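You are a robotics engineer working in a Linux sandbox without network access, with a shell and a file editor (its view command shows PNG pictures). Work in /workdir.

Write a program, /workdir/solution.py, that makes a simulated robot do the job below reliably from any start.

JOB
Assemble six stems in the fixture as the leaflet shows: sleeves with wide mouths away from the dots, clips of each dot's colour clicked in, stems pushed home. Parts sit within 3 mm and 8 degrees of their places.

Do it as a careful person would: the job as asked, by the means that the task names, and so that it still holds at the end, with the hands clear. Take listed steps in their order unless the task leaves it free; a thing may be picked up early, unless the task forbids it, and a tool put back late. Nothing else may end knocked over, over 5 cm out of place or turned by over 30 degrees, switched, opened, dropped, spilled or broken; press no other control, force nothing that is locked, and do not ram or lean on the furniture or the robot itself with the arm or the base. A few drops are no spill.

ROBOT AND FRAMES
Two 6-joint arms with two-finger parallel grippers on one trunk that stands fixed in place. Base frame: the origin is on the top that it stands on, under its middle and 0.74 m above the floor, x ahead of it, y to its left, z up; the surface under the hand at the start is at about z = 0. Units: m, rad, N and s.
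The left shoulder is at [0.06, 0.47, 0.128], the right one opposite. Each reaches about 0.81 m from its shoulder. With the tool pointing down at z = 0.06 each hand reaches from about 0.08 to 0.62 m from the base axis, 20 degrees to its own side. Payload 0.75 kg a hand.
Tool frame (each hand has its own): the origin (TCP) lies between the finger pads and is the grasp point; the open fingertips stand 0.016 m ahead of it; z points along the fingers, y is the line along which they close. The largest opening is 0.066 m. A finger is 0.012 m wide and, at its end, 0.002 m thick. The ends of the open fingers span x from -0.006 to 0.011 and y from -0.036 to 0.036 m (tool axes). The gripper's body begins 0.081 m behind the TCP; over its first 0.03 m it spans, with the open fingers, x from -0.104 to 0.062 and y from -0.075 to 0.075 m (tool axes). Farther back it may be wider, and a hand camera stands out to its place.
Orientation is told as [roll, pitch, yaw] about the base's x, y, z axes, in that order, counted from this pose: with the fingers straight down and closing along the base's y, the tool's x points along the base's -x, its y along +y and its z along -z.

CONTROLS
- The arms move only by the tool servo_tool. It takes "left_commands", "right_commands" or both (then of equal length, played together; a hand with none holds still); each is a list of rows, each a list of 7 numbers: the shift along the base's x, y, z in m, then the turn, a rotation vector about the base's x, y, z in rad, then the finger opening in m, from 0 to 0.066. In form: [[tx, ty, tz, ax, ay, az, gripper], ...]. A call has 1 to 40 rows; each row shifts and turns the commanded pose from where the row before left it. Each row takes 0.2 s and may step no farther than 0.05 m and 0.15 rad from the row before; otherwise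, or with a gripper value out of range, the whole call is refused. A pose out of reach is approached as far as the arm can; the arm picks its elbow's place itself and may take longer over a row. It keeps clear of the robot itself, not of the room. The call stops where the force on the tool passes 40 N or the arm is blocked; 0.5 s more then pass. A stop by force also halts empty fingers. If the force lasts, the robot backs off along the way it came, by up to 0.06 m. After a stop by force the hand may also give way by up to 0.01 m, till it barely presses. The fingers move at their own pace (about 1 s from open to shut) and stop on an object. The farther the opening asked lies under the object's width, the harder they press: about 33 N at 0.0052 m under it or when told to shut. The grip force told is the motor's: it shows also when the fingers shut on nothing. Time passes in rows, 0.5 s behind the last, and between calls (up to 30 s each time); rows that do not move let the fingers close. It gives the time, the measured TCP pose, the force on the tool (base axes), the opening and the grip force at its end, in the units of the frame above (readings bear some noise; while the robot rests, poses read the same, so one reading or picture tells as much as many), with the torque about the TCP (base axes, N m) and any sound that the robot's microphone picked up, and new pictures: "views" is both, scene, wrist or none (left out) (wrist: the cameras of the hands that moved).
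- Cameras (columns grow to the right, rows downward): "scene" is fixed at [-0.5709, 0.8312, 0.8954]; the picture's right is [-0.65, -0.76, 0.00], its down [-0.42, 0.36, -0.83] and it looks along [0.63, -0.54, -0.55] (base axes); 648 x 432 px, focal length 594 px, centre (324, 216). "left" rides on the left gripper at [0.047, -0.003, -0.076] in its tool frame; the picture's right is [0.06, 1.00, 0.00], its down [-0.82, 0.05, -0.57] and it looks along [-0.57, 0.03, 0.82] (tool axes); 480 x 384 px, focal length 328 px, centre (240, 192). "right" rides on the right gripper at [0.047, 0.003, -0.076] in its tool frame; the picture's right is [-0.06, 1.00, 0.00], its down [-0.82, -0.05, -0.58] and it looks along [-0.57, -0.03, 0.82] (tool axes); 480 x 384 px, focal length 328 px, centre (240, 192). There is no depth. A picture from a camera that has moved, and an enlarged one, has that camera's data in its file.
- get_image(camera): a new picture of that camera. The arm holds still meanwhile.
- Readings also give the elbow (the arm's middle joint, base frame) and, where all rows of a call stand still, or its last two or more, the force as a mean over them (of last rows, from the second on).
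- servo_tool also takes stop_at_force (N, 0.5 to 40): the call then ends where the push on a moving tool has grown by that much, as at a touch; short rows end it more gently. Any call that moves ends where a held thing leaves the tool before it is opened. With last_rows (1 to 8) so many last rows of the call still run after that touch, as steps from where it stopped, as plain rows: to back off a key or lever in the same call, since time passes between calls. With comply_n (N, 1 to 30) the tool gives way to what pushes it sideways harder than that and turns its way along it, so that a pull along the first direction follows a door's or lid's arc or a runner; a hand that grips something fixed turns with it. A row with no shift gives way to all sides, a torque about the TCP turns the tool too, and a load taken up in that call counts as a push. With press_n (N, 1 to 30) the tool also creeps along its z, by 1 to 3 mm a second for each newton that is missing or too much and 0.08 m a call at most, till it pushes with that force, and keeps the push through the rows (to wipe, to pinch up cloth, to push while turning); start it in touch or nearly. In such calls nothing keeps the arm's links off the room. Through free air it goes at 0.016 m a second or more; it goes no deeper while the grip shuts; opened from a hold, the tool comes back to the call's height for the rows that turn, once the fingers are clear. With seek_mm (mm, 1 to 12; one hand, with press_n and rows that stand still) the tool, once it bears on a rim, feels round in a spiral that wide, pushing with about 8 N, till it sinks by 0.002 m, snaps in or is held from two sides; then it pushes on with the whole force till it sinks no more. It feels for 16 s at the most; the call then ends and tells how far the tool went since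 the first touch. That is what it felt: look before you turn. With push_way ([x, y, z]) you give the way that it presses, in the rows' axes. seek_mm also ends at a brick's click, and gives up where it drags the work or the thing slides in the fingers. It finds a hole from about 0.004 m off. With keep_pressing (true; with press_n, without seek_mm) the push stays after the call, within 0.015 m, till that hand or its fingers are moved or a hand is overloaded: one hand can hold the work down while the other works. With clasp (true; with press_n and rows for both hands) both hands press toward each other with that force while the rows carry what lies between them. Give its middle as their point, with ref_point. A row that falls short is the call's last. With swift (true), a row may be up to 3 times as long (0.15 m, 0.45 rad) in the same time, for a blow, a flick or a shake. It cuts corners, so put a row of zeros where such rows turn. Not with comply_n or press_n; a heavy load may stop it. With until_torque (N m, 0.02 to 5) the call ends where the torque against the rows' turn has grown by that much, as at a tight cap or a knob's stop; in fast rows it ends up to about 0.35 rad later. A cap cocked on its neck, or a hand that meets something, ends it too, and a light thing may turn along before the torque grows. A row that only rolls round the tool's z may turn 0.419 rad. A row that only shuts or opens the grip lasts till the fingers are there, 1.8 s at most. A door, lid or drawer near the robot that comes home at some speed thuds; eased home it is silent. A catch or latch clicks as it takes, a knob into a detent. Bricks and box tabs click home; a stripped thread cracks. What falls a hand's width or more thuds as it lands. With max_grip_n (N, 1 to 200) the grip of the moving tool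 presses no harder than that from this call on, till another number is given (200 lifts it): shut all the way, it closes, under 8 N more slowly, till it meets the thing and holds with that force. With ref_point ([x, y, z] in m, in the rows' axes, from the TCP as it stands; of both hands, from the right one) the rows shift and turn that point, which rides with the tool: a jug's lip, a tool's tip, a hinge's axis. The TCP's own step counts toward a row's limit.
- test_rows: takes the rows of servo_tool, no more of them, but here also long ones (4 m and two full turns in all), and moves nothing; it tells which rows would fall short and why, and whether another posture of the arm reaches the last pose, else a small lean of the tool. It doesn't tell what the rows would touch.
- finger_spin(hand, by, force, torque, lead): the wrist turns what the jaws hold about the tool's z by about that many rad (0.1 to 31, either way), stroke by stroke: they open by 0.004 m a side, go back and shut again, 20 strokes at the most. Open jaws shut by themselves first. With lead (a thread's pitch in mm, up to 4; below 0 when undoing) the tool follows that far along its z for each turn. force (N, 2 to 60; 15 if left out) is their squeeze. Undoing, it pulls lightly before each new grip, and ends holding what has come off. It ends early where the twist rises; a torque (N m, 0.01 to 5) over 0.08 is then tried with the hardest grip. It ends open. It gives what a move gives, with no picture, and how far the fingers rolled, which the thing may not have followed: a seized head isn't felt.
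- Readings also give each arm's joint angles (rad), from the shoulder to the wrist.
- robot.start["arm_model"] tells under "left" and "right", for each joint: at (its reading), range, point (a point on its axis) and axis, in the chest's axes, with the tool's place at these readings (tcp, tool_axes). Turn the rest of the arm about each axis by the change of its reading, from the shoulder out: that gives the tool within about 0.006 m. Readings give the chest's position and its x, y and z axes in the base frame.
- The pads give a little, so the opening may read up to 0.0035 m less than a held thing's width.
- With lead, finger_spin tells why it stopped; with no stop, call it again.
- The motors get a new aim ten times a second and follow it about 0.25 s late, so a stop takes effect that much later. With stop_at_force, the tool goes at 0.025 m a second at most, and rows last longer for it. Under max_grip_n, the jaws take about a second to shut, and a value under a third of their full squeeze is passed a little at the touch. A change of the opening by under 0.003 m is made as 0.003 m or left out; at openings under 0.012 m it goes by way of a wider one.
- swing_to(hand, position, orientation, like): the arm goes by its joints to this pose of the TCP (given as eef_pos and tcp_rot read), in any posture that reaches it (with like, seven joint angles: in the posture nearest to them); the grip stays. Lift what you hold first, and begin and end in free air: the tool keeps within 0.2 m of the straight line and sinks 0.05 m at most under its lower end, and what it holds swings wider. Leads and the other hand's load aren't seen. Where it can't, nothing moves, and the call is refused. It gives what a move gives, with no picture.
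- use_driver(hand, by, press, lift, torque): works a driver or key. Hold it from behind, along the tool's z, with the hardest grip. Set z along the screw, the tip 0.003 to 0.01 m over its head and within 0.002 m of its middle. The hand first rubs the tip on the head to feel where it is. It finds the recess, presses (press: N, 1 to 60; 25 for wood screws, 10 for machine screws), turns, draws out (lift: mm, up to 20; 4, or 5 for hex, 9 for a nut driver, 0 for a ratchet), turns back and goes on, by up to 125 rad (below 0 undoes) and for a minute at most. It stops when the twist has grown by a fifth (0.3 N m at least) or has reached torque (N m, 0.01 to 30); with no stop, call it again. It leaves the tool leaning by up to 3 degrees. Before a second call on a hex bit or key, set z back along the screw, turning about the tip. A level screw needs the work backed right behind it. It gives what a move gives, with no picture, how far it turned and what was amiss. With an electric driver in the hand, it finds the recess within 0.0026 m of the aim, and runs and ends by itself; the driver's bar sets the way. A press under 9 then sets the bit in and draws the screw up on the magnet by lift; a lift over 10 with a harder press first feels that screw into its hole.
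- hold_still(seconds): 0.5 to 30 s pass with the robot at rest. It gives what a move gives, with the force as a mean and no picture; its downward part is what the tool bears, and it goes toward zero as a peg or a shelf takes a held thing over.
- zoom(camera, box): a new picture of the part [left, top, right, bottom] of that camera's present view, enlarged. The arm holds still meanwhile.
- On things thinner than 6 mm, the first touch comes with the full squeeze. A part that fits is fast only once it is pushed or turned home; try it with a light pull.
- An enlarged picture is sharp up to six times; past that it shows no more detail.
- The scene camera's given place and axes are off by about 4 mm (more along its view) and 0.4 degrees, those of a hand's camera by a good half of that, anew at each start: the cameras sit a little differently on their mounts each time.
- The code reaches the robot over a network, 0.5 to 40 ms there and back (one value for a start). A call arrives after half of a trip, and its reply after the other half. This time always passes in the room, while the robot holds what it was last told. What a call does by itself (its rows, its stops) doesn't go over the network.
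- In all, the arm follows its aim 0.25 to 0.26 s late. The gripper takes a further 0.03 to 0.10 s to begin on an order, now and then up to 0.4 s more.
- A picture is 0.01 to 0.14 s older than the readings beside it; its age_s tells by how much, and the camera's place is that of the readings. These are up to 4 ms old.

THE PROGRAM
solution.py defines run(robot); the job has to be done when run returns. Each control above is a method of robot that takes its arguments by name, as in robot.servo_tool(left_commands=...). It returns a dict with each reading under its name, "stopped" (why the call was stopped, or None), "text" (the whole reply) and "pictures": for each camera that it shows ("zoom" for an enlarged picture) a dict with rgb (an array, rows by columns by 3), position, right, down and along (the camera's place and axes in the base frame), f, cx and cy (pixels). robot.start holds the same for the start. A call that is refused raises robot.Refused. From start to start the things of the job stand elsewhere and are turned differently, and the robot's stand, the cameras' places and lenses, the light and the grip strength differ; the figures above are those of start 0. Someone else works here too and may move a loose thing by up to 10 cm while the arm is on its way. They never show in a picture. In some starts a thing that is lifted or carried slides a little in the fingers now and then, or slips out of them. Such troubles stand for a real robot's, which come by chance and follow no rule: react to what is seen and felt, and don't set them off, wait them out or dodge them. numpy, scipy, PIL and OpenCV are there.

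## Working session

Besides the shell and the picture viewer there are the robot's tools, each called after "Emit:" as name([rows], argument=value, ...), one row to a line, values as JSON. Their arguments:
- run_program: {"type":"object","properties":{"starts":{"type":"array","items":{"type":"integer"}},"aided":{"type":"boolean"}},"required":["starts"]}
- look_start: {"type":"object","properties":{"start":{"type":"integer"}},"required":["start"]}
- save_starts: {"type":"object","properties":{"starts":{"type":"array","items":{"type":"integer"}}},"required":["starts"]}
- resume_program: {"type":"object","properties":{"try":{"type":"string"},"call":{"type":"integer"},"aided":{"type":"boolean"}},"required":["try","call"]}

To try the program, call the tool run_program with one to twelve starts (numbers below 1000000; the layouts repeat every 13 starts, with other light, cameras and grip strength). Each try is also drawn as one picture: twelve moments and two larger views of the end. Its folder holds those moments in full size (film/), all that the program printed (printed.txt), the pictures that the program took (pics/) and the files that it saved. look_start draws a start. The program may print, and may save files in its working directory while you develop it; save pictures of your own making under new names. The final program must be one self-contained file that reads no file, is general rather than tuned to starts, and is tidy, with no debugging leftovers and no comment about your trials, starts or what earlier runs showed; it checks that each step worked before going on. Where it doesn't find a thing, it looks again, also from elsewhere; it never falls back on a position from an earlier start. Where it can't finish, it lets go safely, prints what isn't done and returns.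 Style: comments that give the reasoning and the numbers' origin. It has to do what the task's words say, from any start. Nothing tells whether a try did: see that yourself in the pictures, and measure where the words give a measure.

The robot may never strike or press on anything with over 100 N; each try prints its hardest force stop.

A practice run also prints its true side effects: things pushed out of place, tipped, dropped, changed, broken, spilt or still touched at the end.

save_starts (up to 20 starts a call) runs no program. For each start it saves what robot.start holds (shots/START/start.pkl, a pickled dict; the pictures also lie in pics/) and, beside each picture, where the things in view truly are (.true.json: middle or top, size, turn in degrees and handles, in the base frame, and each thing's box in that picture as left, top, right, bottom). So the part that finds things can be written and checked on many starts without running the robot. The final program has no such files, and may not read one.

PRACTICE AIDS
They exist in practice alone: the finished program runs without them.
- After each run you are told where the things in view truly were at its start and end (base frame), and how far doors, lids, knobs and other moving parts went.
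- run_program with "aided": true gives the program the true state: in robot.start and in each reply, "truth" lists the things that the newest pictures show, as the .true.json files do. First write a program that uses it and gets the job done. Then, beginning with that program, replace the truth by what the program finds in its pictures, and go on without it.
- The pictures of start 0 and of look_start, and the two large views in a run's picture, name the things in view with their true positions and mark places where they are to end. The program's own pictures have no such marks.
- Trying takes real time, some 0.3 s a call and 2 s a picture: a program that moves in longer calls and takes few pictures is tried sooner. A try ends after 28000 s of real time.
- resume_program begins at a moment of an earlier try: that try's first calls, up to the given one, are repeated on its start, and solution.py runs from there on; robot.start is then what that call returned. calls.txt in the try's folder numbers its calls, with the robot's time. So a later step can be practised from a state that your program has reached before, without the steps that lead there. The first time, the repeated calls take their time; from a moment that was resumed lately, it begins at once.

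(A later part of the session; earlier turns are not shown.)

```bash
cd /workdir; sed -n 1,400p dev/p6_job.py
```

```text
# ----------------------------------------------------------------------------- the job

UP = np.array([0, 0, 1.0])
EXACT = np.zeros(6)
HOME = 32.7         # a stem's middle along its sleeve when its collar meets the wide mouth
BORE_PLAY = 2.5     # the bore is this much wider than the stem all round, so the stem lies low
CLIP_SEAT = 12.2    # a clip's middle over the sleeve's axis once it has clicked in,
CLIP_PROUD = 1.2    # and how much higher it lies on the catches before that
TILT = 6 * DEG      # lifts a sleeve's narrow end 10 mm over its wide one, clear of the posts
TRIES = 12          # at each step
SEARCHES = 8        # of the whole table, in all


def read_dots(picture, fixture):
    """By bay, the colours of the dots that show if the fixture has this pose in the camera."""
    disc = np.array([(x, y, 0) for x in (-4, 0, 4) for y in (-4, 0, 4)])
    return {number: colour for number, colour in product(range(6), CLIPS)
            if picture.share(colour, apply(fixture, disc + (bay_x(number), DOT_Y, PLATE))) > 0.85}


def fork_upright(picture, stem):
    """Whether both prongs' ends show, and the slot between them, for this pose in the camera."""
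    ends = [picture.share("orange", apply(stem, [(-106.8, side * y, z) for y in (4.3, 5.1, 5.9) for z in (-3, -1.5, 0)]))
            for side in (-1, 1)]
    slot = picture.share("orange", apply(stem, [(-108, y, z) for y in (-1, 0, 1) for z in (-4.5, -3.5)]))
    return min(ends) - slot > 0.25


def centred(picture, camera, rod):
    """A rod's pose slid along it just so far that a whole stem overhangs no end that is in sight."""
    def bare(x):
        across = apply(inv(camera) @ rod, [(x, y, 0) for y in (-3, 0, 3)])
        return picture.share("table", across) + picture.share("grey", across) > 0.9

    beyond = np.array([x for x in range(-175, 176, 5) if bare(x)])
    return rod @ shift(min(range(-70, 71, 10), key=lambda x: np.sum(np.abs(beyond - x) < 105) + abs(x) / 10))


class Bay:
    def __init__(self, number):
        self.number, self.x = number, bay_x(number)
        # The sleeve's narrow end, and with it the clip's roller, points to the dot.
        self.seat = shift(self.x, 0, SEAT) @ turn(z=-90 * DEG)
        self.colour = None
        self.sleeve = self.clip = self.stem = None      # the poses of the parts that are in it
        self.clicked = self.home = self.checked = False
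        self.rolls, self.rolling = 0, None              # how often its stem has been rolled, and which way

    @property
    def pocket(self):
        """Where a clip lies before it is pressed in."""
        return self.sleeve @ shift(POCKET, 0, CLIP_SEAT + CLIP_PROUD)

    def contents(self):
        parts = (SLEEVE, self.sleeve), (CLIPS.get(self.colour), self.clip), (STEM, self.stem)
        return [(kind.shape, place) for kind, place in parts if place is not None]

    def explains(self, place):
        """Whether a sleeve seen at this pose is just the one in this bay, taken to be higher."""
        ends = apply(inv(self.seat) @ place, [(-25, 0, 0), (25, 0, 0)])
        return self.sleeve is not None and (np.abs(ends[:, :2]) < (60, 10)).all()

    def lacks(self):
        """The steps that are still to do here."""
        steps = {"sleeve": self.sleeve is not None, "clip": self.clicked, "stem": self.home, "last check": self.checked}
        return [step for step, done in steps.items() if not done]


class Job:
    def __init__(self, robot):
        self.arms = [Arm(robot, "right"), Arm(robot, "left")]
        self.plan = Planner(self.arms)
        self.bays = [Bay(number) for number in range(6)]
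        self.busy = self.arms[0]            # the one arm that is not parked
        self.holds = {}                     # by a kind's name, the grasps that will fit the next one
        self.searches = 0

    # ---- getting about

    def park(self, arm):
        arm.opening = 66.0
        self.move(arm, arm.base @ hand_pose(400, np.sign(arm.pivots[0, 1]) * 430, 200))

    def move(self, arm, goal):
        """Up, across and down."""
        for hand in self.plan.route(arm, goal):
            error = gap(arm.hand, hand)
            if norm(error[:3]) > 8 or norm(error[3:]) > 3 * DEG:
                arm.go(hand)

    def travel(self, arm, goal):
        if self.busy is not arm:
            self.park(self.busy)
        self.busy = arm
        self.move(arm, goal)

    def view(self, arm, point, distance, **options):
        """A picture of this point, or None if this arm can't get one."""
        hand = self.plan.viewpoint(arm, np.array(point, float), distance, **options)
        if hand is None:
            return None
        arm.opening = 66.0
        try:
            self.travel(arm, hand)
        except (Mishap, arm.robot.Refused):
            return None
        return arm.picture()

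    def blockers(self, arm, x=0.0, reach=1.5 * PITCH, but=None):
        """The load, and the parts in the bays within reach of x, but for the one at that pose."""
        things = [(shape, place) for bay in self.bays if abs(bay.x - x) < reach
                  for shape, place in bay.contents() if place is not but]
        return things + ([(arm.load.kind.shape, arm.hand @ arm.held)] if arm.load else [])

    def see_fixture(self, arm, picture):
        return arm.locate(picture, FIXTURE, [np.eye(4)], EXACT, self.blockers(arm, reach=np.inf)) is not None

    def see_fitted(self, arm, picture, kind, guesses, loose, but):
        blockers = self.blockers(arm, guesses[0][0, 3], but=but) + [(FIXTURE, np.eye(4))]
        return arm.locate(picture, kind.shape, guesses, loose, blockers)

    def resee_sleeve(self, arm, picture, bay, loose):
        place = self.see_fitted(arm, picture, SLEEVE, [bay.sleeve], loose, bay.sleeve)
        if place is not None:
            bay.sleeve = place

    # ---- finding things

    def spots(self, arm):
        """Points that, seen from 380 mm, cover this arm's half of the table."""
        side = np.sign(arm.pivots[0, 1])
        return [apply(arm.base, (x, side * y, 0))
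                for x, y in ((310, 200), (530, 260), (530, 440), (290, 420), (70, 250), (110, 70))]

    def fixture_at(self, arm, picture, patch):
        """The pose of the fixture that shows as this patch, or None. Its edges fit nearly as well
        the other way round, which the dots rule out, or one bay off, so that is tried too."""
        def merit(sighting):
            return sighting.merit * (len(read_dots(picture, sighting.in_camera)) >= 3)

        best = max((arm.sight(picture, FIXTURE, level(patch, 0) @ turn(z=end), spread(10, 10, 0, 0, 0, 5))
                    for end in (0, np.pi)), key=merit)
        best = max((arm.sight(picture, FIXTURE, level(best.pose) @ shift(x), spread(5, 5, 0, 0, 0, 1))
                    for x in (-PITCH, 0, PITCH)), key=merit)
        return level(best.pose) if best.score > 0.5 and merit(best) else None

    def find_fixture(self):
        """The arm that finds the fixture, and its pose. Both arms have to reach it, so begin between them."""
        for arm in self.arms:
            for point in [(330, 0, 0), (270, 0, 0), (390, 0, 0)] + self.spots(arm):
                picture = self.view(arm, point, 380)
                for patch in picture.patches(arm.camera, "grey", 295, 165, PLATE)[:2] if picture else []:
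                    place = self.fixture_at(arm, picture, patch)
                    if place is not None:
                        return arm, place
        raise Mishap("the fixture is nowhere to be seen")

    def calibrate(self, arm):
        """Show the filter the fixture from several sides, and read the dots meanwhile."""
        facing, seen = -np.sign(arm.pivots[0, 1]), 0
        for x, distance, yaw in ((0, 330, 90), (-40, 250, 30), (40, 210, 75), (-80, 220, -15)):
            picture = self.view(arm, (x, -facing * 30, BEAM), distance, yaws=facing * (yaw + np.array([0, 15])))
            if picture and self.see_fixture(arm, picture):
                seen += 1
                for number, colour in read_dots(picture, inv(arm.camera)).items():
                    self.bays[number].colour = colour
        if seen < 2:
            raise Mishap(f"the {arm.side} camera does not make out the fixture")

    def find_leaflet(self, arm):
        """It stands right behind the fixture, and the wall 40 mm behind its top. Until it is
        found, all of that strip counts as taken."""
        picture = self.view(arm, (230, 0, 60), 480, yaws=(-30, -15, 0, 15, 30))
        place = picture and arm.locate(picture, LEAFLET, [shift(175)], spread(8, 25, 0.5, 0.2, 0.5, 3))
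        if place is not None:
            self.plan.room[0] = (place @ turn(y=30 * DEG), (0, -210, 0), (250, 210, 304))

    def identify(self, arm, picture, part, loose, habit=1.05):
        """The best sighting of a part near its pose, any way round and in any rest; on the rail
        it can only be upright. Where two fit about equally, it is taken to be upright, and by
        the factor `habit` to lie as it was believed to."""
        nestled = part.floor is None and part.shape is not ROD
        blockers = self.blockers(arm, part.pose[0, 3]) + [(FIXTURE, np.eye(4))] if nestled else []
        rests = part.kind.rests[:1] if part.floor == RAIL else part.kind.rests
        sightings = [(arm.sight(picture, part.shape, part.ground @ turn(z=end * DEG), loose, blockers, rest),
                      (1.1 if rest is rests[0] else 1) * (habit if rest is part.rest and not end else 1))
                     for rest in rests for end in range(0, 360, 90 if part.small else 180)]
        return max(sightings, key=lambda pair: pair[0].merit * pair[1])[0]

    def see_rack(self, arm, picture, point):
        """The rack's pose, if it shows clearly under this point. It is light and may get shoved."""
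        for patch in picture.patches(arm.camera, "wood", 230, 50, BOARD):
            if (np.abs(apply(inv(patch), point)[:2]) < (140, 45)).all():
                rack = arm.sight(picture, RACK, level(patch, 0), spread(15, 4, 0, 0, 0, 2))
                if rack.score > 0.7 and rack.whole > 0.5:
                    self.plan.rack = [(rack.pose, *box) for box in RACK.boxes]
                    return rack.pose
        return None

    def clip_at(self, arm, picture, kind, patch):
        """The clip that shows as this patch. Its size tells little of its height, so it lies
        where the line of sight meets the rail, the board, the fixture's plate or the table."""
        rail, board, plate, table = (Part(kind, arm.lifted(patch, floor), floor) for floor in (RAIL, BOARD, PLATE, 0))
        if clearance(level(plate.pose, 0)[None, :3, 3], self.plan.bench[:1]) < 0:
            return plate
        ring = [(15 * np.cos(a), 15 * np.sin(a), -3) for a in np.arange(16) * np.pi / 8]
        wood = picture.share("wood", apply(inv(arm.camera) @ rail.pose, ring))
        rack = self.see_rack(arm, picture, rail.pose[:3, 3]) if wood else None
        if rack is None:
            return rail if wood > 0.5 else table
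        return next((part for part, outline in ((rail, (115, 5.5)), (board, (116, 26)))
                     if (np.abs((inv(rack) @ part.pose)[:2, 3]) < outline).all()), table)

    def part_at(self, arm, picture, kind, patch):
        """The part that shows as this patch, or None if there can't be one."""
        plan, part = self.plan, Part(kind, patch, 0)
        if kind is STEM and clearance(apply(part.pose, kind.shape.core), plan.bench[:1]).min() < 0:
            return Part(kind, arm.lifted(patch, BEAM))      # it leans on the fixture, or lies across it
        if part.small:
            part = self.clip_at(arm, picture, kind, patch)
        middle = level(part.pose, 5)[None, :3, 3]
        # All that can lie flat on the fixture is a clip beside the cradles, and a dot is none.
        dots = [(shift(bay.x, DOT_Y), (-10, -10, 0), (10, 10, PLATE))
                for bay in self.bays if bay.colour in (None, kind.shape.colour)]
        barred = plan.bench[1:2] + dots if part.floor == PLATE else plan.bench[:1]
        if min(plan.distances(arm, middle, False), clearance(middle, barred)) < 0:
            return None
        if kind is SLEEVE and clearance(apply(level(part.pose, 5), kind.shape.core), plan.bench[:1]).min() < 0:
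            return Part(kind, arm.lifted(patch, PLATE / 2))     # one end is on the plate
        return part

    def scan(self, arm, picture, kinds):
        """Add the parts of these kinds that lie about in this picture to the list."""
        plan = self.plan
        for bay in self.bays:
            if bay.stem is not None:
                picture.cover(apply(inv(arm.camera) @ bay.stem, [(-112, -9, 0), (112, -9, 0), (112, 9, 0), (-112, 9, 0)]))
        for kind in kinds:
            for patch in picture.patches(arm.camera, kind.shape.colour, kind.length, kind.width, kind.rests[0][2, 3])[:8]:
                part = self.part_at(arm, picture, kind, patch)
                if part is None:
                    continue
                best = self.identify(arm, arm.picture(part.pose[:3, 3]) if part.small else picture, part,
                                     spread(2 + kind.length / 30, 3, 0.3, 0.5, 0.3, 1 + 200 / kind.length))
                found = Part(kind, best.pose, part.floor, best.score * best.whole)
                same = [other for other in plan.loose if other.kind is kind and
                        (np.abs(apply(inv(other.frame), found.pose[:3, 3])[:2]) < (kind.length * 0.7 + 8, 20)).all()]
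                if best.score > ENOUGH and best.whole > 0.6 and all(other.score < found.score for other in same):
                    plan.loose = [other for other in plan.loose if other not in same] + [found]

    def survey(self, arm):
        for point in self.spots(arm):
            picture = self.view(arm, point, 380)
            if picture:
                self.scan(arm, picture, [SLEEVE, STEM, *CLIPS.values()])

    def look_for(self, arm, kind, point):
        picture = self.view(arm, point, 300)
        if picture:
            self.scan(arm, picture, [kind])

    def find_lost(self, arm, kind, *places):
        """Look for a part that has left the fingers at one of these poses. Unless it turns up on
        the table, it may have come to rest on the fixture below."""
        known, sightings = len(self.plan.loose), []
        for place in places:
            self.look_for(arm, kind, place[:3, 3] * (1, 1, 0))
            if len(self.plan.loose) > known:
                return
        for place in places:
            picture = self.by_fixture(kind, place) and self.view(arm, level(place, SEAT)[:3, 3], 220)
            for guess in self.perches(arm, picture, kind, place) if picture and self.see_fixture(arm, picture) else []:
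                # The first fit begins too far off to tell which side is up.
                for loose in (spread(10, 10, 4, 10, 6, 8), spread(4, 2, 3, 12, 4, 3)):
                    sightings.append(self.identify(arm, picture, Part(kind, guess), loose))
                    guess = sightings[-1].pose
        sightings = [sighting for sighting in sightings if sighting.score > ENOUGH
                     and not (kind is SLEEVE and any(bay.explains(sighting.pose) for bay in self.bays))]
        if sightings:
            self.plan.loose.append(Part(kind, max(sightings, key=lambda sighting: sighting.merit).pose))

    def by_fixture(self, kind, place):
        return clearance(level(place, 0)[None, :3, 3], self.plan.bench[:1])[0] < kind.length / 2

    def perches(self, arm, picture, kind, place):
        """How a part may lie on the fixture below this pose: at any of its levels. A sleeve may also
        roll into the groove between two others, or lean from the posts or the plate down to the table."""
        guesses = [level(place, z) @ kind.rests[0] for z in (PLATE, BEAM, POSTS, SEAT + SLEEVE_AXIS)]
        if kind is SLEEVE:
            guesses.append(shift(round(place[0, 3] / PITCH) * PITCH, place[1, 3], SEAT + 14.5) @ turn(z=90 * DEG))
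            guesses += [level(place, 20) @ shift(30 * end) @ kind.rests[0] @ turn(y=22 * end * DEG) for end in (-1, 1)]
            # Both are grey, so its patch shows only where the fixture's is left out.
            corners = [corner for _, low, high in self.plan.bench[:2] for corner in product(*zip(low, high))]
            patches = picture.without(apply(inv(arm.camera), corners)).patches(arm.camera, "grey", kind.length, kind.width, 20)
            guesses += [patch for patch in patches if abs(patch[0, 3]) < 150 and self.by_fixture(kind, patch)]
        return guesses

    def search(self, kind):
        """Look the table over again until a part of this kind turns up, each time from
        other viewpoints."""
        self.searches += 1
        if self.searches > SEARCHES:
            raise Mishap(f"no {kind.name} is to be found")
        offset, distance = ((0, 340), (70, 270), (-70, 270))[self.searches % 3]
        for arm in sorted(self.arms, key=lambda arm: arm is not self.busy):
            for point in self.spots(arm) + [np.array([0, DOT_Y, PLATE])]:
                picture = self.view(arm, point + (offset, offset / 2, 0), distance)
                if picture:
                    self.scan(arm, picture, [kind])
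                if any(part.kind is kind for part in self.plan.loose):
                    return

    def prepare(self):
        for arm in self.arms:
            self.park(arm)
        for arm in self.arms:
            if not (arm.find_mount() or self.view(arm, self.spots(arm)[0], 300) and arm.find_mount()):
                raise Mishap(f"the {arm.side} camera does not make out its fingers")
        first, fixture = self.find_fixture()
        self.plan.bench = [(np.eye(4), (-150, -100, -20), (150, 68, PLATE - 0.5)),
                           (np.eye(4), (-141, -58, 0), (141, 58, POSTS + 2))]
        self.plan.room = [(shift(165) @ turn(y=30 * DEG), (0, -260, 0), (250, 260, 304)),
                          (shift(365), (0, -2000, 0), (500, 2000, 2000))]
        for arm in self.arms:
            arm.anchor(inv(fixture), spread(25, 25, 0, 0, 0, 4) if arm is first else spread(4, 4, 0, 0, 0, 1))
        for arm in sorted(self.arms, key=lambda arm: arm is not first):
            arm.base = first.base
            self.calibrate(arm)
            if arm is first:
                self.find_leaflet(arm)
            self.survey(arm)
        if not all(bay.colour for bay in self.bays):
            raise Mishap("the colours of the dots can't be read")

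    # ---- taking a part

    def choose(self, kind):
        """A part of this kind, and the grasp and arm to fit it with, or else to move it. First
        come those that are perched or have tumbled, or lie close to the fixture, which is the
        more in the way the fuller it gets; then the awkward ones, since the near bays leave more choice."""
        plan, holds, options = self.plan, self.holds[kind.name], []
        for part in [part for part in plan.loose if part.kind is kind]:
            grasp, arm = plan.useful_grasp(part, holds, 8)
            close = abs(part.pose[1, 3]) < 170
            urgency = 200 * (part.floor is None) + 100 * (not part.upright) + 50 * part.handled + 30 * close
            options.append((urgency + (grasp.cost if arm else -1), part, grasp, arm))
        for _, part, grasp, arm in sorted(options, key=lambda option: -option[0]):
            if arm is None:
                # There are few places that both arms reach, so the one that can fit it had better move it.
                spares = makeshifts(kind) + lug_grasps(part)
                grasp, arm = plan.grasp(part, {arm: [spare._replace(cost=spare.cost + 6 * (not holds[arm])) for spare in spares]
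                                               for arm in self.arms})
            if arm:
                return part, grasp, arm
            plan.loose.remove(part)
        return None

    def pick(self, part, grasp, arm):
        """One try at taking a part. It is looked at twice on the way down, as it may have been moved."""
        planned, rest, arm.opening = part.frame, part.rest, 66.0
        self.travel(arm, self.plan.above(arm, planned @ grasp.hand))
        # How far it may be off in height, roll and pitch. A clip's size tells little of its
        # height, a stem's outline little of its roll.
        perched = {"sleeve": (2, 8, 4), "stem": (15, 0.5, 10)}.get(part.kind.name, (0.3, 8, 8))
        tilts = perched if part.floor is None else (0.3, 0.5, 0.3)
        for first in (True, False):
            picture = arm.picture(part.pose[:3, 3] if part.small else None)
            if first:
                # Among the fixture's many edges a wrong way round fits more easily by chance. And
                # two viewpoints that disagree must not send the hand to and fro for ever.
                habit = (2 if part.floor is None else 1.05) + 0.2 * part.looks
                part.looks += 1
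                place = arm.believe(self.identify(arm, picture, part, spread(7, 7, *tilts, 4 + 4 * part.small), habit))
            else:
                lie = inv(part.frame) @ part.pose
                place = arm.believe(arm.sight(picture, part.shape, part.frame, spread(2, 2, *tilts, 2), (), lie))
            if place is None:
                self.plan.loose.remove(part)
                arm.bad_poses.append(arm.hand)
                return self.find_lost(arm, part.kind, part.pose)
            part.put(centred(picture, arm.camera, place) if part.shape is ROD and first else place)
            if (part.rest is not rest or not near(part.frame, planned, spread(15, 15, 15, 8, 8, 8))
                    or self.plan.cost(arm, [part.frame @ grasp.hand]) == np.inf):
                return None         # to be planned anew
            if first:
                arm.go(part.frame @ grasp.hand @ shift(z=-30))
        self.close_on(part, grasp, arm)

    def close_on(self, part, grasp, arm):
        kind, hand = part.kind, part.frame @ grasp.hand
        part.score = 0          # it may get shoved now, so any later sighting of it is better
        arm.opening = grasp.opening
        for back in (16, 9):
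            if not arm.resting:
                arm.go(hand @ shift(z=-back), 8)
        # A thin rod's picture tells little about its height, so the table is felt for instead.
        # A perched one is taken up to 5 mm deeper than it seems to need.
        if not arm.settle(hand @ shift(z=-9), (3, 6) if kind is STEM else (1.5, 3)):
```

```bash
cd /workdir; sed -n 400,800p dev/p6_job.py
```

```text
        if not arm.settle(hand @ shift(z=-9), (3, 6) if kind is STEM else (1.5, 3)):
            raise Mishap(f"something is in the way to the {kind.name}")
        if kind is STEM:
            arm.feel(hand[:3, 2], 12 if part.floor is None else 20)
            if part.floor == 0:
                part.pose = shift(z=apply(arm.hand, fingers(grasp.opening))[:, 2].min() - 0.3) @ part.pose
        else:
            arm.go(hand, 8)
            arm.settle(hand, (1.5, 1.2))
            # A slanting finger may meet the table early; that will do for a thick part.
            if arm.hand[2, 3] - hand[2, 3] > kind.width / 4:
                raise Mishap(f"the fingers don't get down beside the {kind.name}")
        # A clip weighs next to nothing. Should it slip under the full squeeze, it would shoot off the table.
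        arm.grip(0, 8 if part.small else 200)
        if not (kind.fits(arm.width) if grasp.square else arm.holding):
            arm.grip(grasp.opening)
            raise Mishap(f"the fingers did not close on the {kind.name}")
        self.plan.loose.remove(part)
        arm.take(part, pinched(inv(arm.hand) @ part.pose), grasp)
        if part.shape is ROD and abs(part.pose[2, 0]) > np.sin(4 * DEG):
            # Its upper end may be in a sleeve's mouth, though by 30 mm at most on such a slant.
            hand = shift(*level(part.pose)[:3, 0] * -45 * np.sign(part.pose[2, 0])) @ arm.hand
            arm.go(hand, 8)
        arm.go(shift(z=16) @ arm.hand, 15)
        arm.go(self.plan.above(arm, hand), 25)

    def put_down(self, arm, holds):
        """Lay the load where it can be taken with one of these holds, if any are given."""
        part = self.plan.handy_spot(arm, holds)
        if part is None:
            raise Mishap(f"there is no room to put the {arm.load.kind.name} down")
        hand = part.pose @ inv(arm.held)
        self.travel(arm, self.plan.above(arm, hand))
        arm.go(hand @ shift(z=-20), 25)
        arm.check_grip()
        self.lower(arm, shift(z=0.5) @ hand)
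        ends_known = arm.load.shape is not ROD
        self.let_go(arm, 30)
        if ends_known:
            part.handled = True
            self.plan.loose.append(part)
        else:
            self.look_for(arm, part.kind, part.pose[:3, 3])

    def lower(self, arm, hand):
        arm.go(shift(z=8) @ hand, 8)
        arm.go(shift(z=3) @ hand, 4)
        arm.settle(hand, (6, 1), 3)

    def fetch(self, kind, places):
        """The arm that holds a part of this kind ready for these places; it fetches one unless
        it still does. One that has given trouble twice is put down and taken afresh."""
        self.holds[kind.name] = self.plan.holds(kind, places)
        for _ in range(16):
            arm = self.busy
            if arm.load and arm.load.kind is kind and arm.grasp.square and arm.troubles < 2:
                return arm
            if arm.load:
                self.put_down(arm, self.holds[arm.load.kind.name])
            choice = self.choose(kind)
            if choice:
                self.pick(*choice)
            else:
                self.search(kind)
        raise Mishap(f"no {kind.name} can be taken")

    def see_load(self, arm, picture, loose):
        arm.check_grip()
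        kind, arm.held = arm.load.kind, pinched(arm.held)
        if not kind.fits(arm.width):
            arm.grasp = arm.grasp._replace(square=False)
            raise Mishap(f"the {kind.name} has turned in the fingers")
        # The fingers hide too much of a clip to tell a slide from a chance fit, but it can't be far off.
        held = arm.locate_held(picture, kind.shape, arm.follow_tip(picture) if kind is STEM else arm.held, loose,
                               slides=1 if arm.load.small else 3)
        if held is not None:
            arm.held = held
        elif not arm.load.small:
            raise Mishap(f"the {kind.name} can't be made out between the fingers")

    def bring(self, arm, place, bay, height):
        """Carry the load over its place and take bearings from a row of the bay's posts."""
        arm.check_grip()
        hand = shift(z=height) @ place @ inv(arm.held)
        hands = [arm.aimed(hand, np.array([bay.x, y, POSTS])) for y in (-48, 48)]
        self.travel(arm, self.plan.easiest(arm, sorted(hands, key=lambda other: norm(gap(hand, other))) + [hand]))
        picture = arm.picture()
        if not arm.load.small:
            self.see_load(arm, picture, spread(2, 0.7, 2, 1, 4, 1.5))
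        if not self.see_fixture(arm, picture):
            raise Mishap("the fixture can't be made out")
        return picture

    def let_go(self, arm, rise, opening=None):
        arm.relax()
        arm.grip(opening or arm.grasp.opening)
        arm.load = None
        arm.go(arm.hand @ shift(z=-rise), 15)

    def look_at(self, arm, point, z):
        """Open wide, rise to this height and take a picture of the point."""
        arm.opening = 66.0
        hand = raised(arm.hand, z)
        nearer = shift(*(arm.base[:3, 1] * np.sign(arm.pivots[0, 1]) * 40)) @ hand
        arm.go(self.plan.easiest(arm, [arm.aimed(hand, point), hand, nearer]))
        picture = arm.picture()
        self.see_fixture(arm, picture)
        return picture

    # ---- the sleeves

    def fit_sleeve(self, bay):
        arm = self.fetch(SLEEVE, [bay.seat, bay.seat @ shift(z=26) @ turn(y=-TILT)])
        self.bring(arm, bay.seat @ turn(y=-TILT), bay, 50)
        self.seat_sleeve(arm, bay.seat)
        self.let_go(arm, 30)
        self.check_sleeve(arm, self.look_at(arm, bay.seat[:3, 3] + 20 * arm.hand[:3, 0] * (1, 1, 0), CRUISE), bay)
        self.plan.bench.append((bay.seat, (-56, -20, -40), (56, 20, 19)))       # with room for its clip

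    def seat_sleeve(self, arm, seat):
        """The cradle leaves 0.7 mm at the ends, less than the arm's scatter. So the wide end goes
        in first, on a slant that brings it up to its stops. Pressed down there, the sleeve levels
        between the pads; were the hand to level it, joints would turn back and make it swerve."""
        def hand_at(x, z):
            return seat @ shift(x, aside, z) @ turn(y=-TILT) @ inv(arm.held)

        def miss():
            return (inv(seat) @ arm.hand @ arm.held)[:3, 3]

        # At the stops the soft arm gives way round its shoulder. The posts leave it 1.4 mm for
        # that: a sleeve that is pressed on to one rolls over. So aim against it, or come again.
        aside = 0.5 * np.sign(arm.pivots[0, 1])
        for _ in range(3):
            for x, z, pace in ((10, 27, 20), (6.5, 18, 8), (3, 11, 4)):
                arm.go(hand_at(x, z), pace)
            arm.go(hand_at(-2.5, 5), 3, touching=True)
            if abs(miss()[1]) < 1.4 and miss()[0] > -3:
                break
            aside -= 0.4 * miss()[1]
        # Once it is nearly down and sinks no more, a harder push could only twist it in the fingers.
        for _ in range(4):
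            height = miss()[2]
            if height < 1:
                break
            arm.lean(-4 * UP - 1.5 * seat[:3, 0])
            if height - 0.4 < miss()[2] < 3:
                break
        if miss()[2] > 4 or miss()[0] < -3.5:
            raise Mishap("the sleeve is caught on the posts")

    def check_sleeve(self, arm, picture, bay):
        place = self.see_fitted(arm, picture, SLEEVE, [bay.seat @ turn(x=roll * DEG) for roll in (0, -30, 30)],
                                spread(1.5, 1.5, 1.5, 8, 2, 2), bay.sleeve)
        if not near(place, bay.seat, spread(2, 2, 2.5, 6, 2.5, 2.5)):
            bay.sleeve, bay.home = None, False
            self.plan.loose.append(Part(SLEEVE, bay.seat if place is None else place))
            raise Mishap("the sleeve does not sit in its cradle")
        bay.sleeve = place

    # ---- the clips

    def fit_clip(self, bay):
        kind = CLIPS[bay.colour]
        arm = self.fetch(kind, [shift(z=z) @ bay.pocket for z in (2, 22)])
        self.resee_sleeve(arm, self.bring(arm, bay.pocket, bay, 34), bay, spread(0.7, 0.7, 0.3, 1.5, 0.3, 0.5))
        arm.sounds = ""
        self.lay_clip(arm, bay)
        clip = self.see_clip(arm, bay)
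        # On the pocket's rim a clip lies askew or off its middle; its tilt is hard to see. It
        # has to lie truer to be pressed a second time.
        for limits in (spread(2, 2.2, 3, 15, 16, 7), spread(1.2, 1.5, 3, 15, 16, 5)):
            if not near(clip, bay.pocket, limits):
                break
            if "snap" in arm.sounds or self.press(arm, clip):
                bay.clip, bay.clicked = bay.pocket @ shift(z=-CLIP_PROUD), True
                return
            arm.grip(kind.opening)
            clip = self.see_clip(arm, bay)
        if clip is None:
            self.find_lost(arm, kind, bay.pocket)
        else:
            self.plan.loose.append(Part(kind, shift(z=1) @ clip))       # as high as the rim would hold it
        raise Mishap("the clip has not clicked in")

    def lay_clip(self, arm, bay):
        """The pocket leaves 1 mm all round, and a little more at the roller's open end. The clip
        is set down firmly, lest it drop and hop."""
        for z in (17, 10):
            arm.go(shift(z=z) @ bay.pocket @ inv(arm.held), 15)
        picture = arm.picture()
        self.see_load(arm, picture, spread(0.5, 0.3, 0.8, 1, 2, 1))
        self.resee_sleeve(arm, picture, bay, spread(0.5, 0.5, 0.3, 1, 0.3, 0.3))
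        hand = bay.pocket @ shift(0.4) @ inv(arm.held)
        arm.sink(shift(z=6) @ hand)
        arm.settle(shift(z=5) @ hand, (0.8, 2.5))
        arm.sink(shift(z=-1.5) @ hand, touching=True)
        self.let_go(arm, 14)

    def see_clip(self, arm, bay):
        picture = arm.picture()
        self.resee_sleeve(arm, picture, bay, spread(0.7, 0.7, 0.3, 2, 0.3, 0.5))
        guesses = [bay.pocket, bay.pocket @ turn(z=np.pi)]
        return arm.locate(picture, CLIPS[bay.colour].shape, guesses, spread(2, 1.5, 0.5, 6, 6, 6))

    def press(self, arm, clip):
        """Press on the clip with the shut fingertips, 4 N more at a time, until it clicks. In
        the grip it would only slide."""
        hand = arm.hand
        corner = max(((x, 0, 0) for x in (-5, 5)), key=lambda c: -apply(hand, c)[2])
        corner = np.array(corner) * min(1, abs(hand[2, 0]) / 0.1)
        hand = shift(*(apply(clip, (0, 0, CLIP_MIDDLE)) - apply(hand, corner))) @ hand
        arm.grip(0)
        arm.go(shift(z=5) @ hand, 8)
        arm.settle(shift(z=4) @ hand, (1.2, 2.5), 2)
        arm.sink(shift(z=-1) @ hand)
        for _ in range(7):
            if "snap" not in arm.sounds:
                arm.lean(-4 * UP)
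        arm.go(shift(z=25) @ arm.hand, 15)
        return "snap" in arm.sounds

    # ---- the stems

    def fit_stem(self, bay):
        if bay.stem is None:
            self.thread(bay)
        right, left = self.arms
        self.push_home(left, bay)
        while not self.check_stem(left, bay):
            self.roll_stem(right, bay)
            self.push_home(left, bay)
        bay.home = True
        self.plan.bench.append((bay.stem, (-108, -9, -40), (108, 9, 7)))

    def thread(self, bay):
        def stem_at(tip):
            # Aim 1 mm high: a sleeve that is lifted falls back, one that is pressed is levered out.
            return level(bay.sleeve) @ shift(tip - 108, 0, 1)

        arm = self.fetch(STEM, [shift(z=20) @ stem_at(70), stem_at(-90)])
        # The fingers stop 15 mm short of the sleeve's mouth.
        last = min(85, -66 + 108 - inv(arm.held)[0, 3])
        self.resee_sleeve(arm, self.bring(arm, stem_at(last), bay, 50), bay, spread(0.7, 0.7, 0.3, 1.5, 0.3, 0.5))
        arm.go(shift(z=30) @ stem_at(-95) @ inv(arm.held))
        arm.go(stem_at(-80) @ inv(arm.held), 15)
        for _ in range(3):
            arm.go(stem_at(-68) @ inv(arm.held), 15)
            picture = arm.picture()
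            self.see_load(arm, picture, spread(1, 0.5, 0.7, 1, 1, 0.7))
            self.see_fixture(arm, picture)      # first, since the rings of the mouth look alike
            self.resee_sleeve(arm, picture, bay, spread(0.5, 0.5, 0.3, 1, 0.3, 0.3))
            if norm(apply(inv(stem_at(-68)) @ arm.hand @ arm.held, (108, 0, 0))[1:]) < 4:
                break
        # Only ever forwards: a joint that turns back makes the hand swerve. The steps are
        # short at the mouth, so that a miss is felt before it pushes hard.
        for tip in np.r_[-60, -53, -46, np.linspace(-38, last, 9)]:
            arm.go(stem_at(tip) @ inv(arm.held), 8)
            lag = -(inv(stem_at(tip)) @ arm.hand @ arm.held)[0, 3]
            if lag > 5 and tip < 50:
                for back in np.arange(tip - lag - 12, -90, -15):
                    arm.go(stem_at(back) @ inv(arm.held), 8)
                raise Mishap("the stem is stuck")
        bay.stem = arm.hand @ arm.held
        self.let_go(arm, 18)

    def push_home(self, arm, bay):
        """Push the head with the fingers' front edges, which leaves the stem free to follow the
        bore. Leaning back by 20 degrees makes these edges upright."""
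        axis = level(bay.sleeve)
        head = apply(inv(axis) @ bay.stem, (-108, 0, 0))[0]

        def hand_at(x, z=-9):
            return axis @ hand_pose(x, 0, z, 0, -20 * DEG)

        if arm is not self.busy or norm(gap(arm.hand, hand_at(head))[:3]) > 120:
            self.travel(arm, self.plan.above(arm, hand_at(head - 32)))
        arm.opening = 6.0
        arm.go(hand_at(head - 32, 14))
        for x in np.linspace(min(head - 22, -100), -88, max(int((-88 - head) / 15), 0) + 3):
            arm.go(hand_at(x), 8)
        # The edges are 5 mm ahead of the hand's origin. Stop 1 mm short and lean for the rest:
        # an arm that is just ordered further gives way sideways and rolls the sleeve.
        arm.go(hand_at(HOME - 108 - 6), 8, touching=True)
        arm.lean(7 * axis[:3, 0])
        arm.go(hand_at(-100, 0), 10)
        arm.go(hand_at(-100, 25), 15)
        bay.stem = axis @ shift(HOME, 0, -BORE_PLAY)

    def check_stem(self, arm, bay):
        """Make sure that the stem is home in a seated sleeve. False if it needs rolling."""
        picture = self.look_at(arm, apply(bay.sleeve, (-55, 0, 0)), CRUISE)
        self.check_sleeve(arm, picture, bay)
        home = level(bay.sleeve) @ shift(HOME, 0, -BORE_PLAY)
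        place = self.see_fitted(arm, picture, STEM, [home], spread(4, 1, 0.3, 2, 0.2, 1), bay.stem)
        bay.stem = home @ shift(-60) if place is None else place
        # Eight rolls make a whole turn; if none of them has looked right, the pictures are at fault.
        upright = fork_upright(picture, inv(arm.camera) @ bay.stem) or bay.rolls >= 8
        # Rolled, the collar's corner may catch 5 mm short of home.
        if not near(place, home, spread(2 if upright else 7, 2.5, 2.5, 8, 4, 4)):
            bay.home = False
            raise Mishap("the stem is not home")
        return upright

    def roll_stem(self, arm, bay):
        """The eight-sided shaft may lie on any of its flats. Take its free end on a slant and
        set the hand upright: that rolls it by 40 degrees, and it tips over on to the next flat."""
        def hand_at(roll, end, z=-STEM.depth):
            return level(bay.stem) @ turn(x=roll * DEG) @ hand_pose(70, 0, z, end * DEG)

        bay.rolls += 1
        ways = product((-40, 40), (0, 180))
        slant, end = bay.rolling = bay.rolling or min(
            ways, key=lambda way: self.plan.cost(arm, [hand_at(roll, way[1], 30) for roll in (way[0], 0)]))
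        arm.opening = 66.0
        self.travel(arm, self.plan.above(arm, hand_at(slant, end, 30)))
        self.see_fixture(arm, arm.picture())
        arm.opening = STEM.opening
        arm.go(hand_at(slant, end, 12), 15)
        arm.go(hand_at(slant, end), 8)
        arm.settle(hand_at(slant, end), (1.2, 2))
        arm.grip(0)
        try:
            arm.go(shift(z=-2) @ hand_at(0, end), 8)        # a little low, since the lower finger has lifted it
        finally:
            self.let_go(arm, 30, STEM.opening)

    # ---- the whole

    def look_over(self, bay):
        arm = self.arms[1]
        self.travel(arm, level(bay.sleeve, CRUISE) @ hand_pose(-75, pitch=-20 * DEG))
        bay.home = bay.checked = self.check_stem(arm, bay)

    def recover(self):
        """Get the hand into free air, and see where a lost part has got to."""
        arm, lost = self.busy, None
        if arm.load and not arm.holding:
            # The hand stops late: the part may lie anywhere along the last 160 mm of its way.
            back = -gap(arm.origin, arm.hand)[:3] * (1, 1, 0)
            trail = [shift(*back * d / (norm(back) + 1)) @ arm.hand @ arm.held for d in (0, 55, 110, 165) if d < norm(back) + 25]
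            lost, arm.load = (arm.load.kind, *trail), None
        arm.troubles += 1
        arm.bad_poses.append(arm.hand)
        arm.go(self.plan.way_out(arm), 20)
        if lost:
            self.find_lost(arm, *lost)
        for part in list(self.plan.loose):
            if part.floor and not part.score and not arm.load:      # it may have fallen off the rail
                self.look_for(arm, part.kind, part.pose[:3, 3])

    def attempt(self, goal, bay):
        """Do this step in this bay, and before it any earlier one that has come undone."""
        steps = {"sleeve": self.fit_sleeve, "clip": self.fit_clip, "stem": self.fit_stem, "last check": self.look_over}
        mishap = None
        for _ in range(TRIES):
            try:
                if mishap:
                    self.recover()
                while goal in bay.lacks():
                    step = bay.lacks()[0]
                    for other in self.bays:
                        other.checked &= step == "last check"
                    steps[step](bay)
                return
            except Exception as error:      # a refused call or a singular fit is a mishap like any other
                mishap = error
                print(f"Bay {bay.number + 1}: {mishap}.")
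                if self.searches > SEARCHES:
                    break
        raise Mishap(f"bay {bay.number + 1} can't be finished")

    def withdraw(self):
        """Lay down what is still in the fingers, and get clear of the work."""
        for _ in range(3):
            with suppress(Exception):
                if self.busy.load:
                    self.recover()
                if self.busy.load:
                    self.put_down(self.busy, None)
                return self.park(self.busy)

    def run(self):
        """The leaflet's order: the nearest bay whole, then five sleeves, five clips, five stems."""
        first, *others = self.bays
        try:
            self.prepare()
            for bays in ([first], others):
                for goal, bay in product(("sleeve", "clip", "stem"), bays):
                    self.attempt(goal, bay)
            # Work in one bay may disturb another, so all are looked over, and again after a repair.
            for bay in self.bays[::-1] * 3:
                self.attempt("last check", bay)
        except Exception as error:
            print(f"Giving up: {error}.")
        self.withdraw()
        missing = [f"bay {bay.number + 1} ({', '.join(bay.lacks())})" for bay in self.bays if bay.lacks()]
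        print(f"Not done: {', '.join(missing)}." if missing else "All six stems are assembled.")


def run(robot):
    Job(robot).run()
```

```bash
cd /workdir; ls runs/076_start302 runs/076_start302/film; cat tmp/grid.py; cat dev/hooks.py; ls dev
```

```text
runs/076_start302:
calls.txt
film
film.png
pics
printed.txt
solution.py

runs/076_start302/film:
00_0s.png
01_46s.png
02_102s.png
03_153s.png
04_238s.png
05_327s.png
06_510s.png
07_700s.png
08_909s.png
09_1063s.png
10_1241s.png
11_1382s.png
import sys,cv2,numpy as np,glob
# usage: grid.py out cols scale files...
out,cols,sc=sys.argv[1],int(sys.argv[2]),float(sys.argv[3])
L=[]
for f in sys.argv[4:]:
    im=cv2.imread(f); im=cv2.resize(im,(int(480*sc),int(480*sc*im.shape[0]/im.shape[1])),interpolation=cv2.INTER_CUBIC if sc*480>im.shape[1] else cv2.INTER_AREA)
    c=np.zeros((int(384*sc),int(480*sc),3),np.uint8); h=min(c.shape[0],im.shape[0]); c[:h]=im[:h]
    cv2.putText(c,f.split('/')[-1][:-4],(4,14),0,0.5,(0,255,255),1); L.append(c)
while len(L)%cols: L.append(np.zeros_like(L[0]))
cv2.imwrite(out,np.vstack([np.hstack(L[i:i+cols]) for i in range(0,len(L),cols)]))

# ============================== development hooks
import pickle, time, sys, os, warnings
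warnings.simplefilter('ignore')
np.set_printoptions(suppress=True, linewidth=220, precision=2)
_log = open('log.txt', 'a', buffering=1)
_raw = open('raw.pkl', 'ab')
DBG = dict(calls=0, pics=0, clock=0, truth=None, save=True)
def log(*a): print(f"[{DBG['calls']} {DBG['clock']:.0f}s]", *a, file=_log)
def fmt(T):
    e = Rotation.from_matrix(T[:3, :3]).as_euler('xyz') / DEG
    return f"({T[0,3]:.1f},{T[1,3]:.1f},{T[2,3]:.1f}|{e[0]:.1f},{e[1]:.1f},{e[2]:.1f})"
def fmh(T): return fmt(T @ pose(DOWN))
class Spy:
    def __init__(s, r): pickle.dump({a: b for a, b in r.start.items() if a != 'pictures'}, open('start.pkl', 'wb')); s.r = r; s.start = r.start; s.Refused = r.Refused
    def __getattr__(s, n):
        f = getattr(s.r, n)
        def g(**k):
            if n == 'servo_tool': flush_pics()
            DBG['calls'] += 1; r = f(**k); DBG['clock'] = r.get('clock', DBG['clock'])
            if r.get('truth'): DBG['truth'] = r['truth']
            if n == 'servo_tool':
                pickle.dump((DBG['calls'], k, {a: b for a, b in r.items() if a not in ('pictures', 'truth', 'text')}), _raw); _raw.flush()
                h = 'left' if 'left_commands' in k else 'right'; rows = np.array(k[h + '_commands'])
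                ex = {a: b for a, b in r.items() if not (a.startswith(('left_', 'right_', 'chest', 'stops so', 'stopped in')) or a.endswith('z of') or a in ('clock', 'text', 'pictures', 'truth', 'arm_model') or b is None)}
                more = [l for l in r['text'].split('\n') if l and not l.startswith(('left', 'right', 'chest', 'clock', 'truth', 'heard', 'stop'))]
                if more: ex['text'] = more
                log(' ', h[0], len(rows), (rows[:, :3].sum(0) * 1000).round(1), f"g{rows[-1,6]*1000:.0f}", {a: b for a, b in k.items() if 'commands' not in a and a != 'views'} or '', '->', (np.array(r[h + '_eef_pos']) * 1000).round(1), 'F', r[h + '_force'], f"w{r[h+'_gripper_width']*1000:.1f}", ex or '')
            return r
        return g
_pinit = Picture.__init__
def _pi(s, data):
    _pinit(s, data); DBG['pics'] += 1; s.n = DBG['calls']; s.data = data; s.ms = []; s.truth = DBG['truth']
Picture.__init__ = _pi
_minit = Match.__init__
NAMES = {id(FIXTURE): 'fix', id(SLEEVE.shape): 'sleeve', id(STEM.shape): 'stem', id(LEAFLET): 'leaf', id(ROD): 'rod', **{id(k.shape): 'clip' for k in CLIPS.values()}}
def _mi(s, picture, shape, guess, cov, blockers=()):
    t = time.time(); _minit(s, picture, shape, guess, cov, blockers); name = NAMES.get(id(shape), 'other')
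    d = twist(inv(guess) @ s.pose); d[3:] /= DEG
    picture.ms.append(dict(name=name, colour=shape.colour, guess=guess, cov=cov, pose=s.pose, score=s.score, merit=s.merit, blockers=[(NAMES.get(id(a)), b) for a, b in blockers], px=s._view(s.pose)[0]))
    log(f"   match {name} pic{picture.n} score {s.score:.2f} n {s.seen} d {d.round(1)} wh {s.whole:.2f} m {s.merit:.3g} {time.time()-t:.2f}s")
    if picture not in PENDING: PENDING.append(picture)
PENDING = []
def flush_pics():
    while PENDING:
        picture = PENDING.pop()
        if not DBG['save']: continue
        over = cv2.resize(cv2.convertScaleAbs(picture.rgb, alpha=1.35), None, fx=2, fy=2, interpolation=cv2.INTER_CUBIC)
        for m in picture.ms:
            if any(o['name'] == m['name'] and o['merit'] > m['merit'] and norm(o['pose'][:3, 3] - m['pose'][:3, 3]) < 30 for o in picture.ms): continue
            px = m['px']
            for u in ((px[picture.shows(px)] + .5) * 2 - .5).round().astype(int): over[u[1]:u[1] + 2, u[0]:u[0] + 2] = dict(fix=(0, 255, 255), sleeve=(255, 255, 0)).get(m['name'], (255, 255, 255))
        os.makedirs('o', exist_ok=True); cv2.imwrite(f'o/{picture.n}.jpg', over[..., ::-1])
        pickle.dump(dict(data={k: v for k, v in picture.data.items() if k != 'rgb'}, png=cv2.imencode('.png', picture.rgb)[1], free=np.packbits(picture.free), ms=[{k: v for k, v in m.items() if k != 'px'} for m in picture.ms], arm=getattr(picture, 'arm', None), truth=picture.truth), open(f'o/{picture.n}.pkl', 'wb'))
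Match.__init__ = _mi
_apic = Arm.picture
def _ap(s, *a, **k):
    p = _apic(s, *a, **k); p.arm = dict(side=s.side, hand=s.hand, mount=s.mount, q=s.q, width=s.width, base=s.base); return p
Arm.picture = _ap
def snap(arm, name, box=None):
    r = arm.robot.get_image(camera=arm.side) if box is None else arm.robot.zoom(camera=arm.side, box=box)
    cv2.imwrite(name + '.png', list(r['pictures'].values())[0]['rgb'][..., ::-1])
def truth(kind): return [t for t in DBG['truth'] if kind in t['name']]
def brief(kind): return [(t['centre'], t['yaw'], t['tilt'], t['foot_top_z']) for t in truth(kind) if t['centre'][2] > 0.028]
def tpose(t): return shift(*np.array(t['centre']) * 1000) @ turn(z=t['yaw'] * DEG)
GLOB = dict(FIXTURE=FIXTURE, SLEEVE=SLEEVE, STEM=STEM, **{'c' + k: v for k, v in CLIPS.items()})
GLOB.update({f'{k}r{i}': r for k, v in list(GLOB.items()) if k != 'FIXTURE' for i, r in enumerate(v.rests)})
CLS = dict(Bay=Bay, Picture=Picture, Job=Job, Arm=Arm, Planner=Planner, Part=Part, Grasp=Grasp)
def _flat(o, seen):
    for k, v in GLOB.items():
        if o is v: return ('#g', k)
    if isinstance(o, Spy): return ('#r',)
    if isinstance(o, Grasp): return ('#t', [_flat(v, seen) for v in o])
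    if isinstance(o, Picture): return ('#o', 'Picture', id(o), {k: ('#v', getattr(o, k)) for k in ('f', 'centre', 'size')})
    if type(o).__name__ in CLS:
        if id(o) in seen: return ('#ref', id(o))
        seen.add(id(o)); return ('#o', type(o).__name__, id(o), {k: _flat(v, seen) for k, v in o.__dict__.items() if k != 'failures'})
    if isinstance(o, dict): return ('#d', [(_flat(k, seen), _flat(v, seen)) for k, v in o.items()])
    if isinstance(o, (list, tuple)): return ('#l' if isinstance(o, list) else '#u', [_flat(v, seen) for v in o])
    return ('#v', o)
def _unflat(f, robot, seen):
    u = lambda x: _unflat(x, robot, seen); t = f[0]
    if t == '#g': return GLOB[f[1]]
    if t == '#r': return robot
    if t == '#t': return Grasp(*map(u, f[1]))
    if t == '#ref': return seen[f[1]]
    if t == '#o':
        o = seen[f[2]] = CLS[f[1]].__new__(CLS[f[1]]); o.__dict__.update({k: u(v) for k, v in f[3].items()}); return o
    if t == '#d': return {u(k): u(v) for k, v in f[1]}
    if t == '#l': return [u(v) for v in f[1]]
    if t == '#u': return tuple(u(v) for v in f[1])
    return f[1]
def save_job(job, name):
    os.makedirs('ck', exist_ok=True); pickle.dump((_flat(job, set()), DBG['calls']), open(f'ck/{name}.pkl', 'wb')); log('CHECKPOINT', name, DBG['calls'])
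def load_job(robot, f):
    d, DBG['calls'] = pickle.load(open(f, 'rb')); old = _unflat(d, robot, {})
    job = Job(robot); fresh = job.arms; job.__dict__.update(old.__dict__)
    for a, b in zip(job.arms, fresh):
        a.__dict__.update({k: v for k, v in b.__dict__.items() if k not in a.__dict__}); a._note(robot.start)
    for p in job.plan.loose: p.__dict__.setdefault('looks', 0)
    for b in job.bays: b.__dict__.update({k: v for k, v in Bay(b.number).__dict__.items() if k not in b.__dict__})
    return job
def wrap(cls, name, before=None, after=None):
    f = getattr(cls, name)
    def g(*a, **k):
        if before: before(*a, **k)
        r = f(*a, **k)
        if after: after(r, *a, **k)
        return r
    setattr(cls, name, g)
T0 = time.time()
def _loc(r, a, p, shape, guesses, *b, **k):
    log('  located', NAMES.get(id(shape)), 'NONE' if r is None else fmt(r), 'hand', fmh(a.hand))
wrap(Arm, 'believe', after=lambda r, a, s: log('  located', 'NONE' if r is None else fmt(r), f'score {s.score:.2f}', 'hand', fmh(a.hand)))
wrap(Arm, 'locate_held', after=lambda r, a, p, shape, guess, *b, **k: log('  held', fmt(pose(DOWN) @ guess), '->', 'NONE' if r is None else fmt(pose(DOWN) @ r)))
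wrap(Arm, 'go', after=lambda r, a, h, *b, **k: log('  go', fmh(h), 'off', gap(h, a.hand)[:3].round(1)))
wrap(Arm, 'lean', after=lambda r, a, e: log('  lean', e.round(0), fmh(a.hand)))
wrap(Arm, 'feel', after=lambda r, a, *b, **k: log('  felt', fmh(a.hand)))
wrap(Job, 'scan', after=lambda r, j, *b: log(' known', [(p.kind.name, p.pose[:2, 3].round().astype(int).tolist(), int(heading(p.ground) / DEG), int(np.arccos(p.rest[2, 2]) / DEG), round(float(p.score), 2)) for p in j.plan.loose]))
wrap(Job, 'prepare', after=lambda r, j: log('PREPARED', ''.join(b.colour[0] for b in j.bays), len(j.plan.loose), fmt(inv(j.arms[0].base)), fmt(inv(j.arms[1].base)), [(p.kind.name[:2], *p.pose[:3, 3].round().astype(int).tolist(), round(float(p.score), 2)) for p in j.plan.loose]))
wrap(Job, 'choose', after=lambda r, j, *b: log(' CHOSE', r and (r[0].kind.name, fmt(r[0].pose), r[2].side, round(float(r[1].cost), 1), fmh(r[1].hand), 'square' if r[1].square else 'SHUNT')))
def _att(j, step, bay, *b):
    (step in bay.lacks()) and save_job(j, f'{step.split()[-1]}{bay.number}'); (step in bay.lacks()) and log('STEP', step, bay.number, f'real {time.time()-T0:.0f}s')
wrap(Job, 'attempt', before=_att)
_merr = Mishap.__init__
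def _mm(s, *a): _merr(s, *a); log('MISHAP', *a); DBG['mishap'] = True
Mishap.__init__ = _mm
def allthings(robot):
    r = robot.get_image(camera='scene'); cv2.imwrite(f"scene{DBG['calls']}.jpg", r['pictures']['scene']['rgb'][..., ::-1])
    return [(''.join(w[:3] for w in t['name'].split()[-2:]), [int(round(v * 1000)) for v in t['centre']], t['yaw'], t['tilt']) for t in r.get('truth') or []]
def _rec(j, *b):
    import traceback; e = sys._getframe(2).f_locals.get('mishap')
    if e is not None and not isinstance(e, Mishap): log('MISHAP ERROR', ''.join(traceback.format_exception(e))[-900:])
    if DBG['truth']: log('TRUTH', allthings(j.busy.robot))
wrap(Job, 'recover', before=_rec)
wrap(Job, 'run', after=lambda r, j: DBG['truth'] and log('FINAL', allthings(j.busy.robot)))
def _chk(r, j, a, p, bay):
    if DBG['truth']: log('  TRUE', [(t['name'].split()[-1], [int(round(v * 1000)) for v in t['centre']], t['yaw'], t['tilt']) for t in DBG['truth'] if t['centre'][2] > 0.028 and abs(t['centre'][0] * 1000 - apply(inv(a.base), (bay.x, 0, 0))[0]) < 24])
wrap(Job, 'check_sleeve', after=_chk)
_run = run
def run(robot):
    try: main(Spy(robot))
    finally: flush_pics(); log('END', f'real {time.time()-T0:.0f}s')
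main = _run
col.py
err0.py
err1.py
fing0.py
fingfit.py
fixfit.py
fk0.py
hooks.py
kin0.py
lag.py
leaf.py
mk.sh
p1_geom.py
p2_vision.py
p3_shapes.py
p4_arm.py
p5_plan.py
p6_job.py
parts.py
raw.py
rematch.py
shapefit.py
stiff.py
t_body.py
t_clip.py
t_find.py
t_fix.py
t_lay.py
t_mast.py
t_mast2.py
t_plan.py
t_room.py
t_tip.py
vis0.py
x1.py
x10.py
x11.py
x12.py
x13.py
x14.py
x15.py
x16.py
x17.py
x18.py
x19.py
x2.py
x20.py
x21.py
x22.py
x23.py
x24.py
x25.py
x26.py
x27.py
x3.py
x4.py
x5.py
x6.py
x7.py
x8.py
x9.py
```

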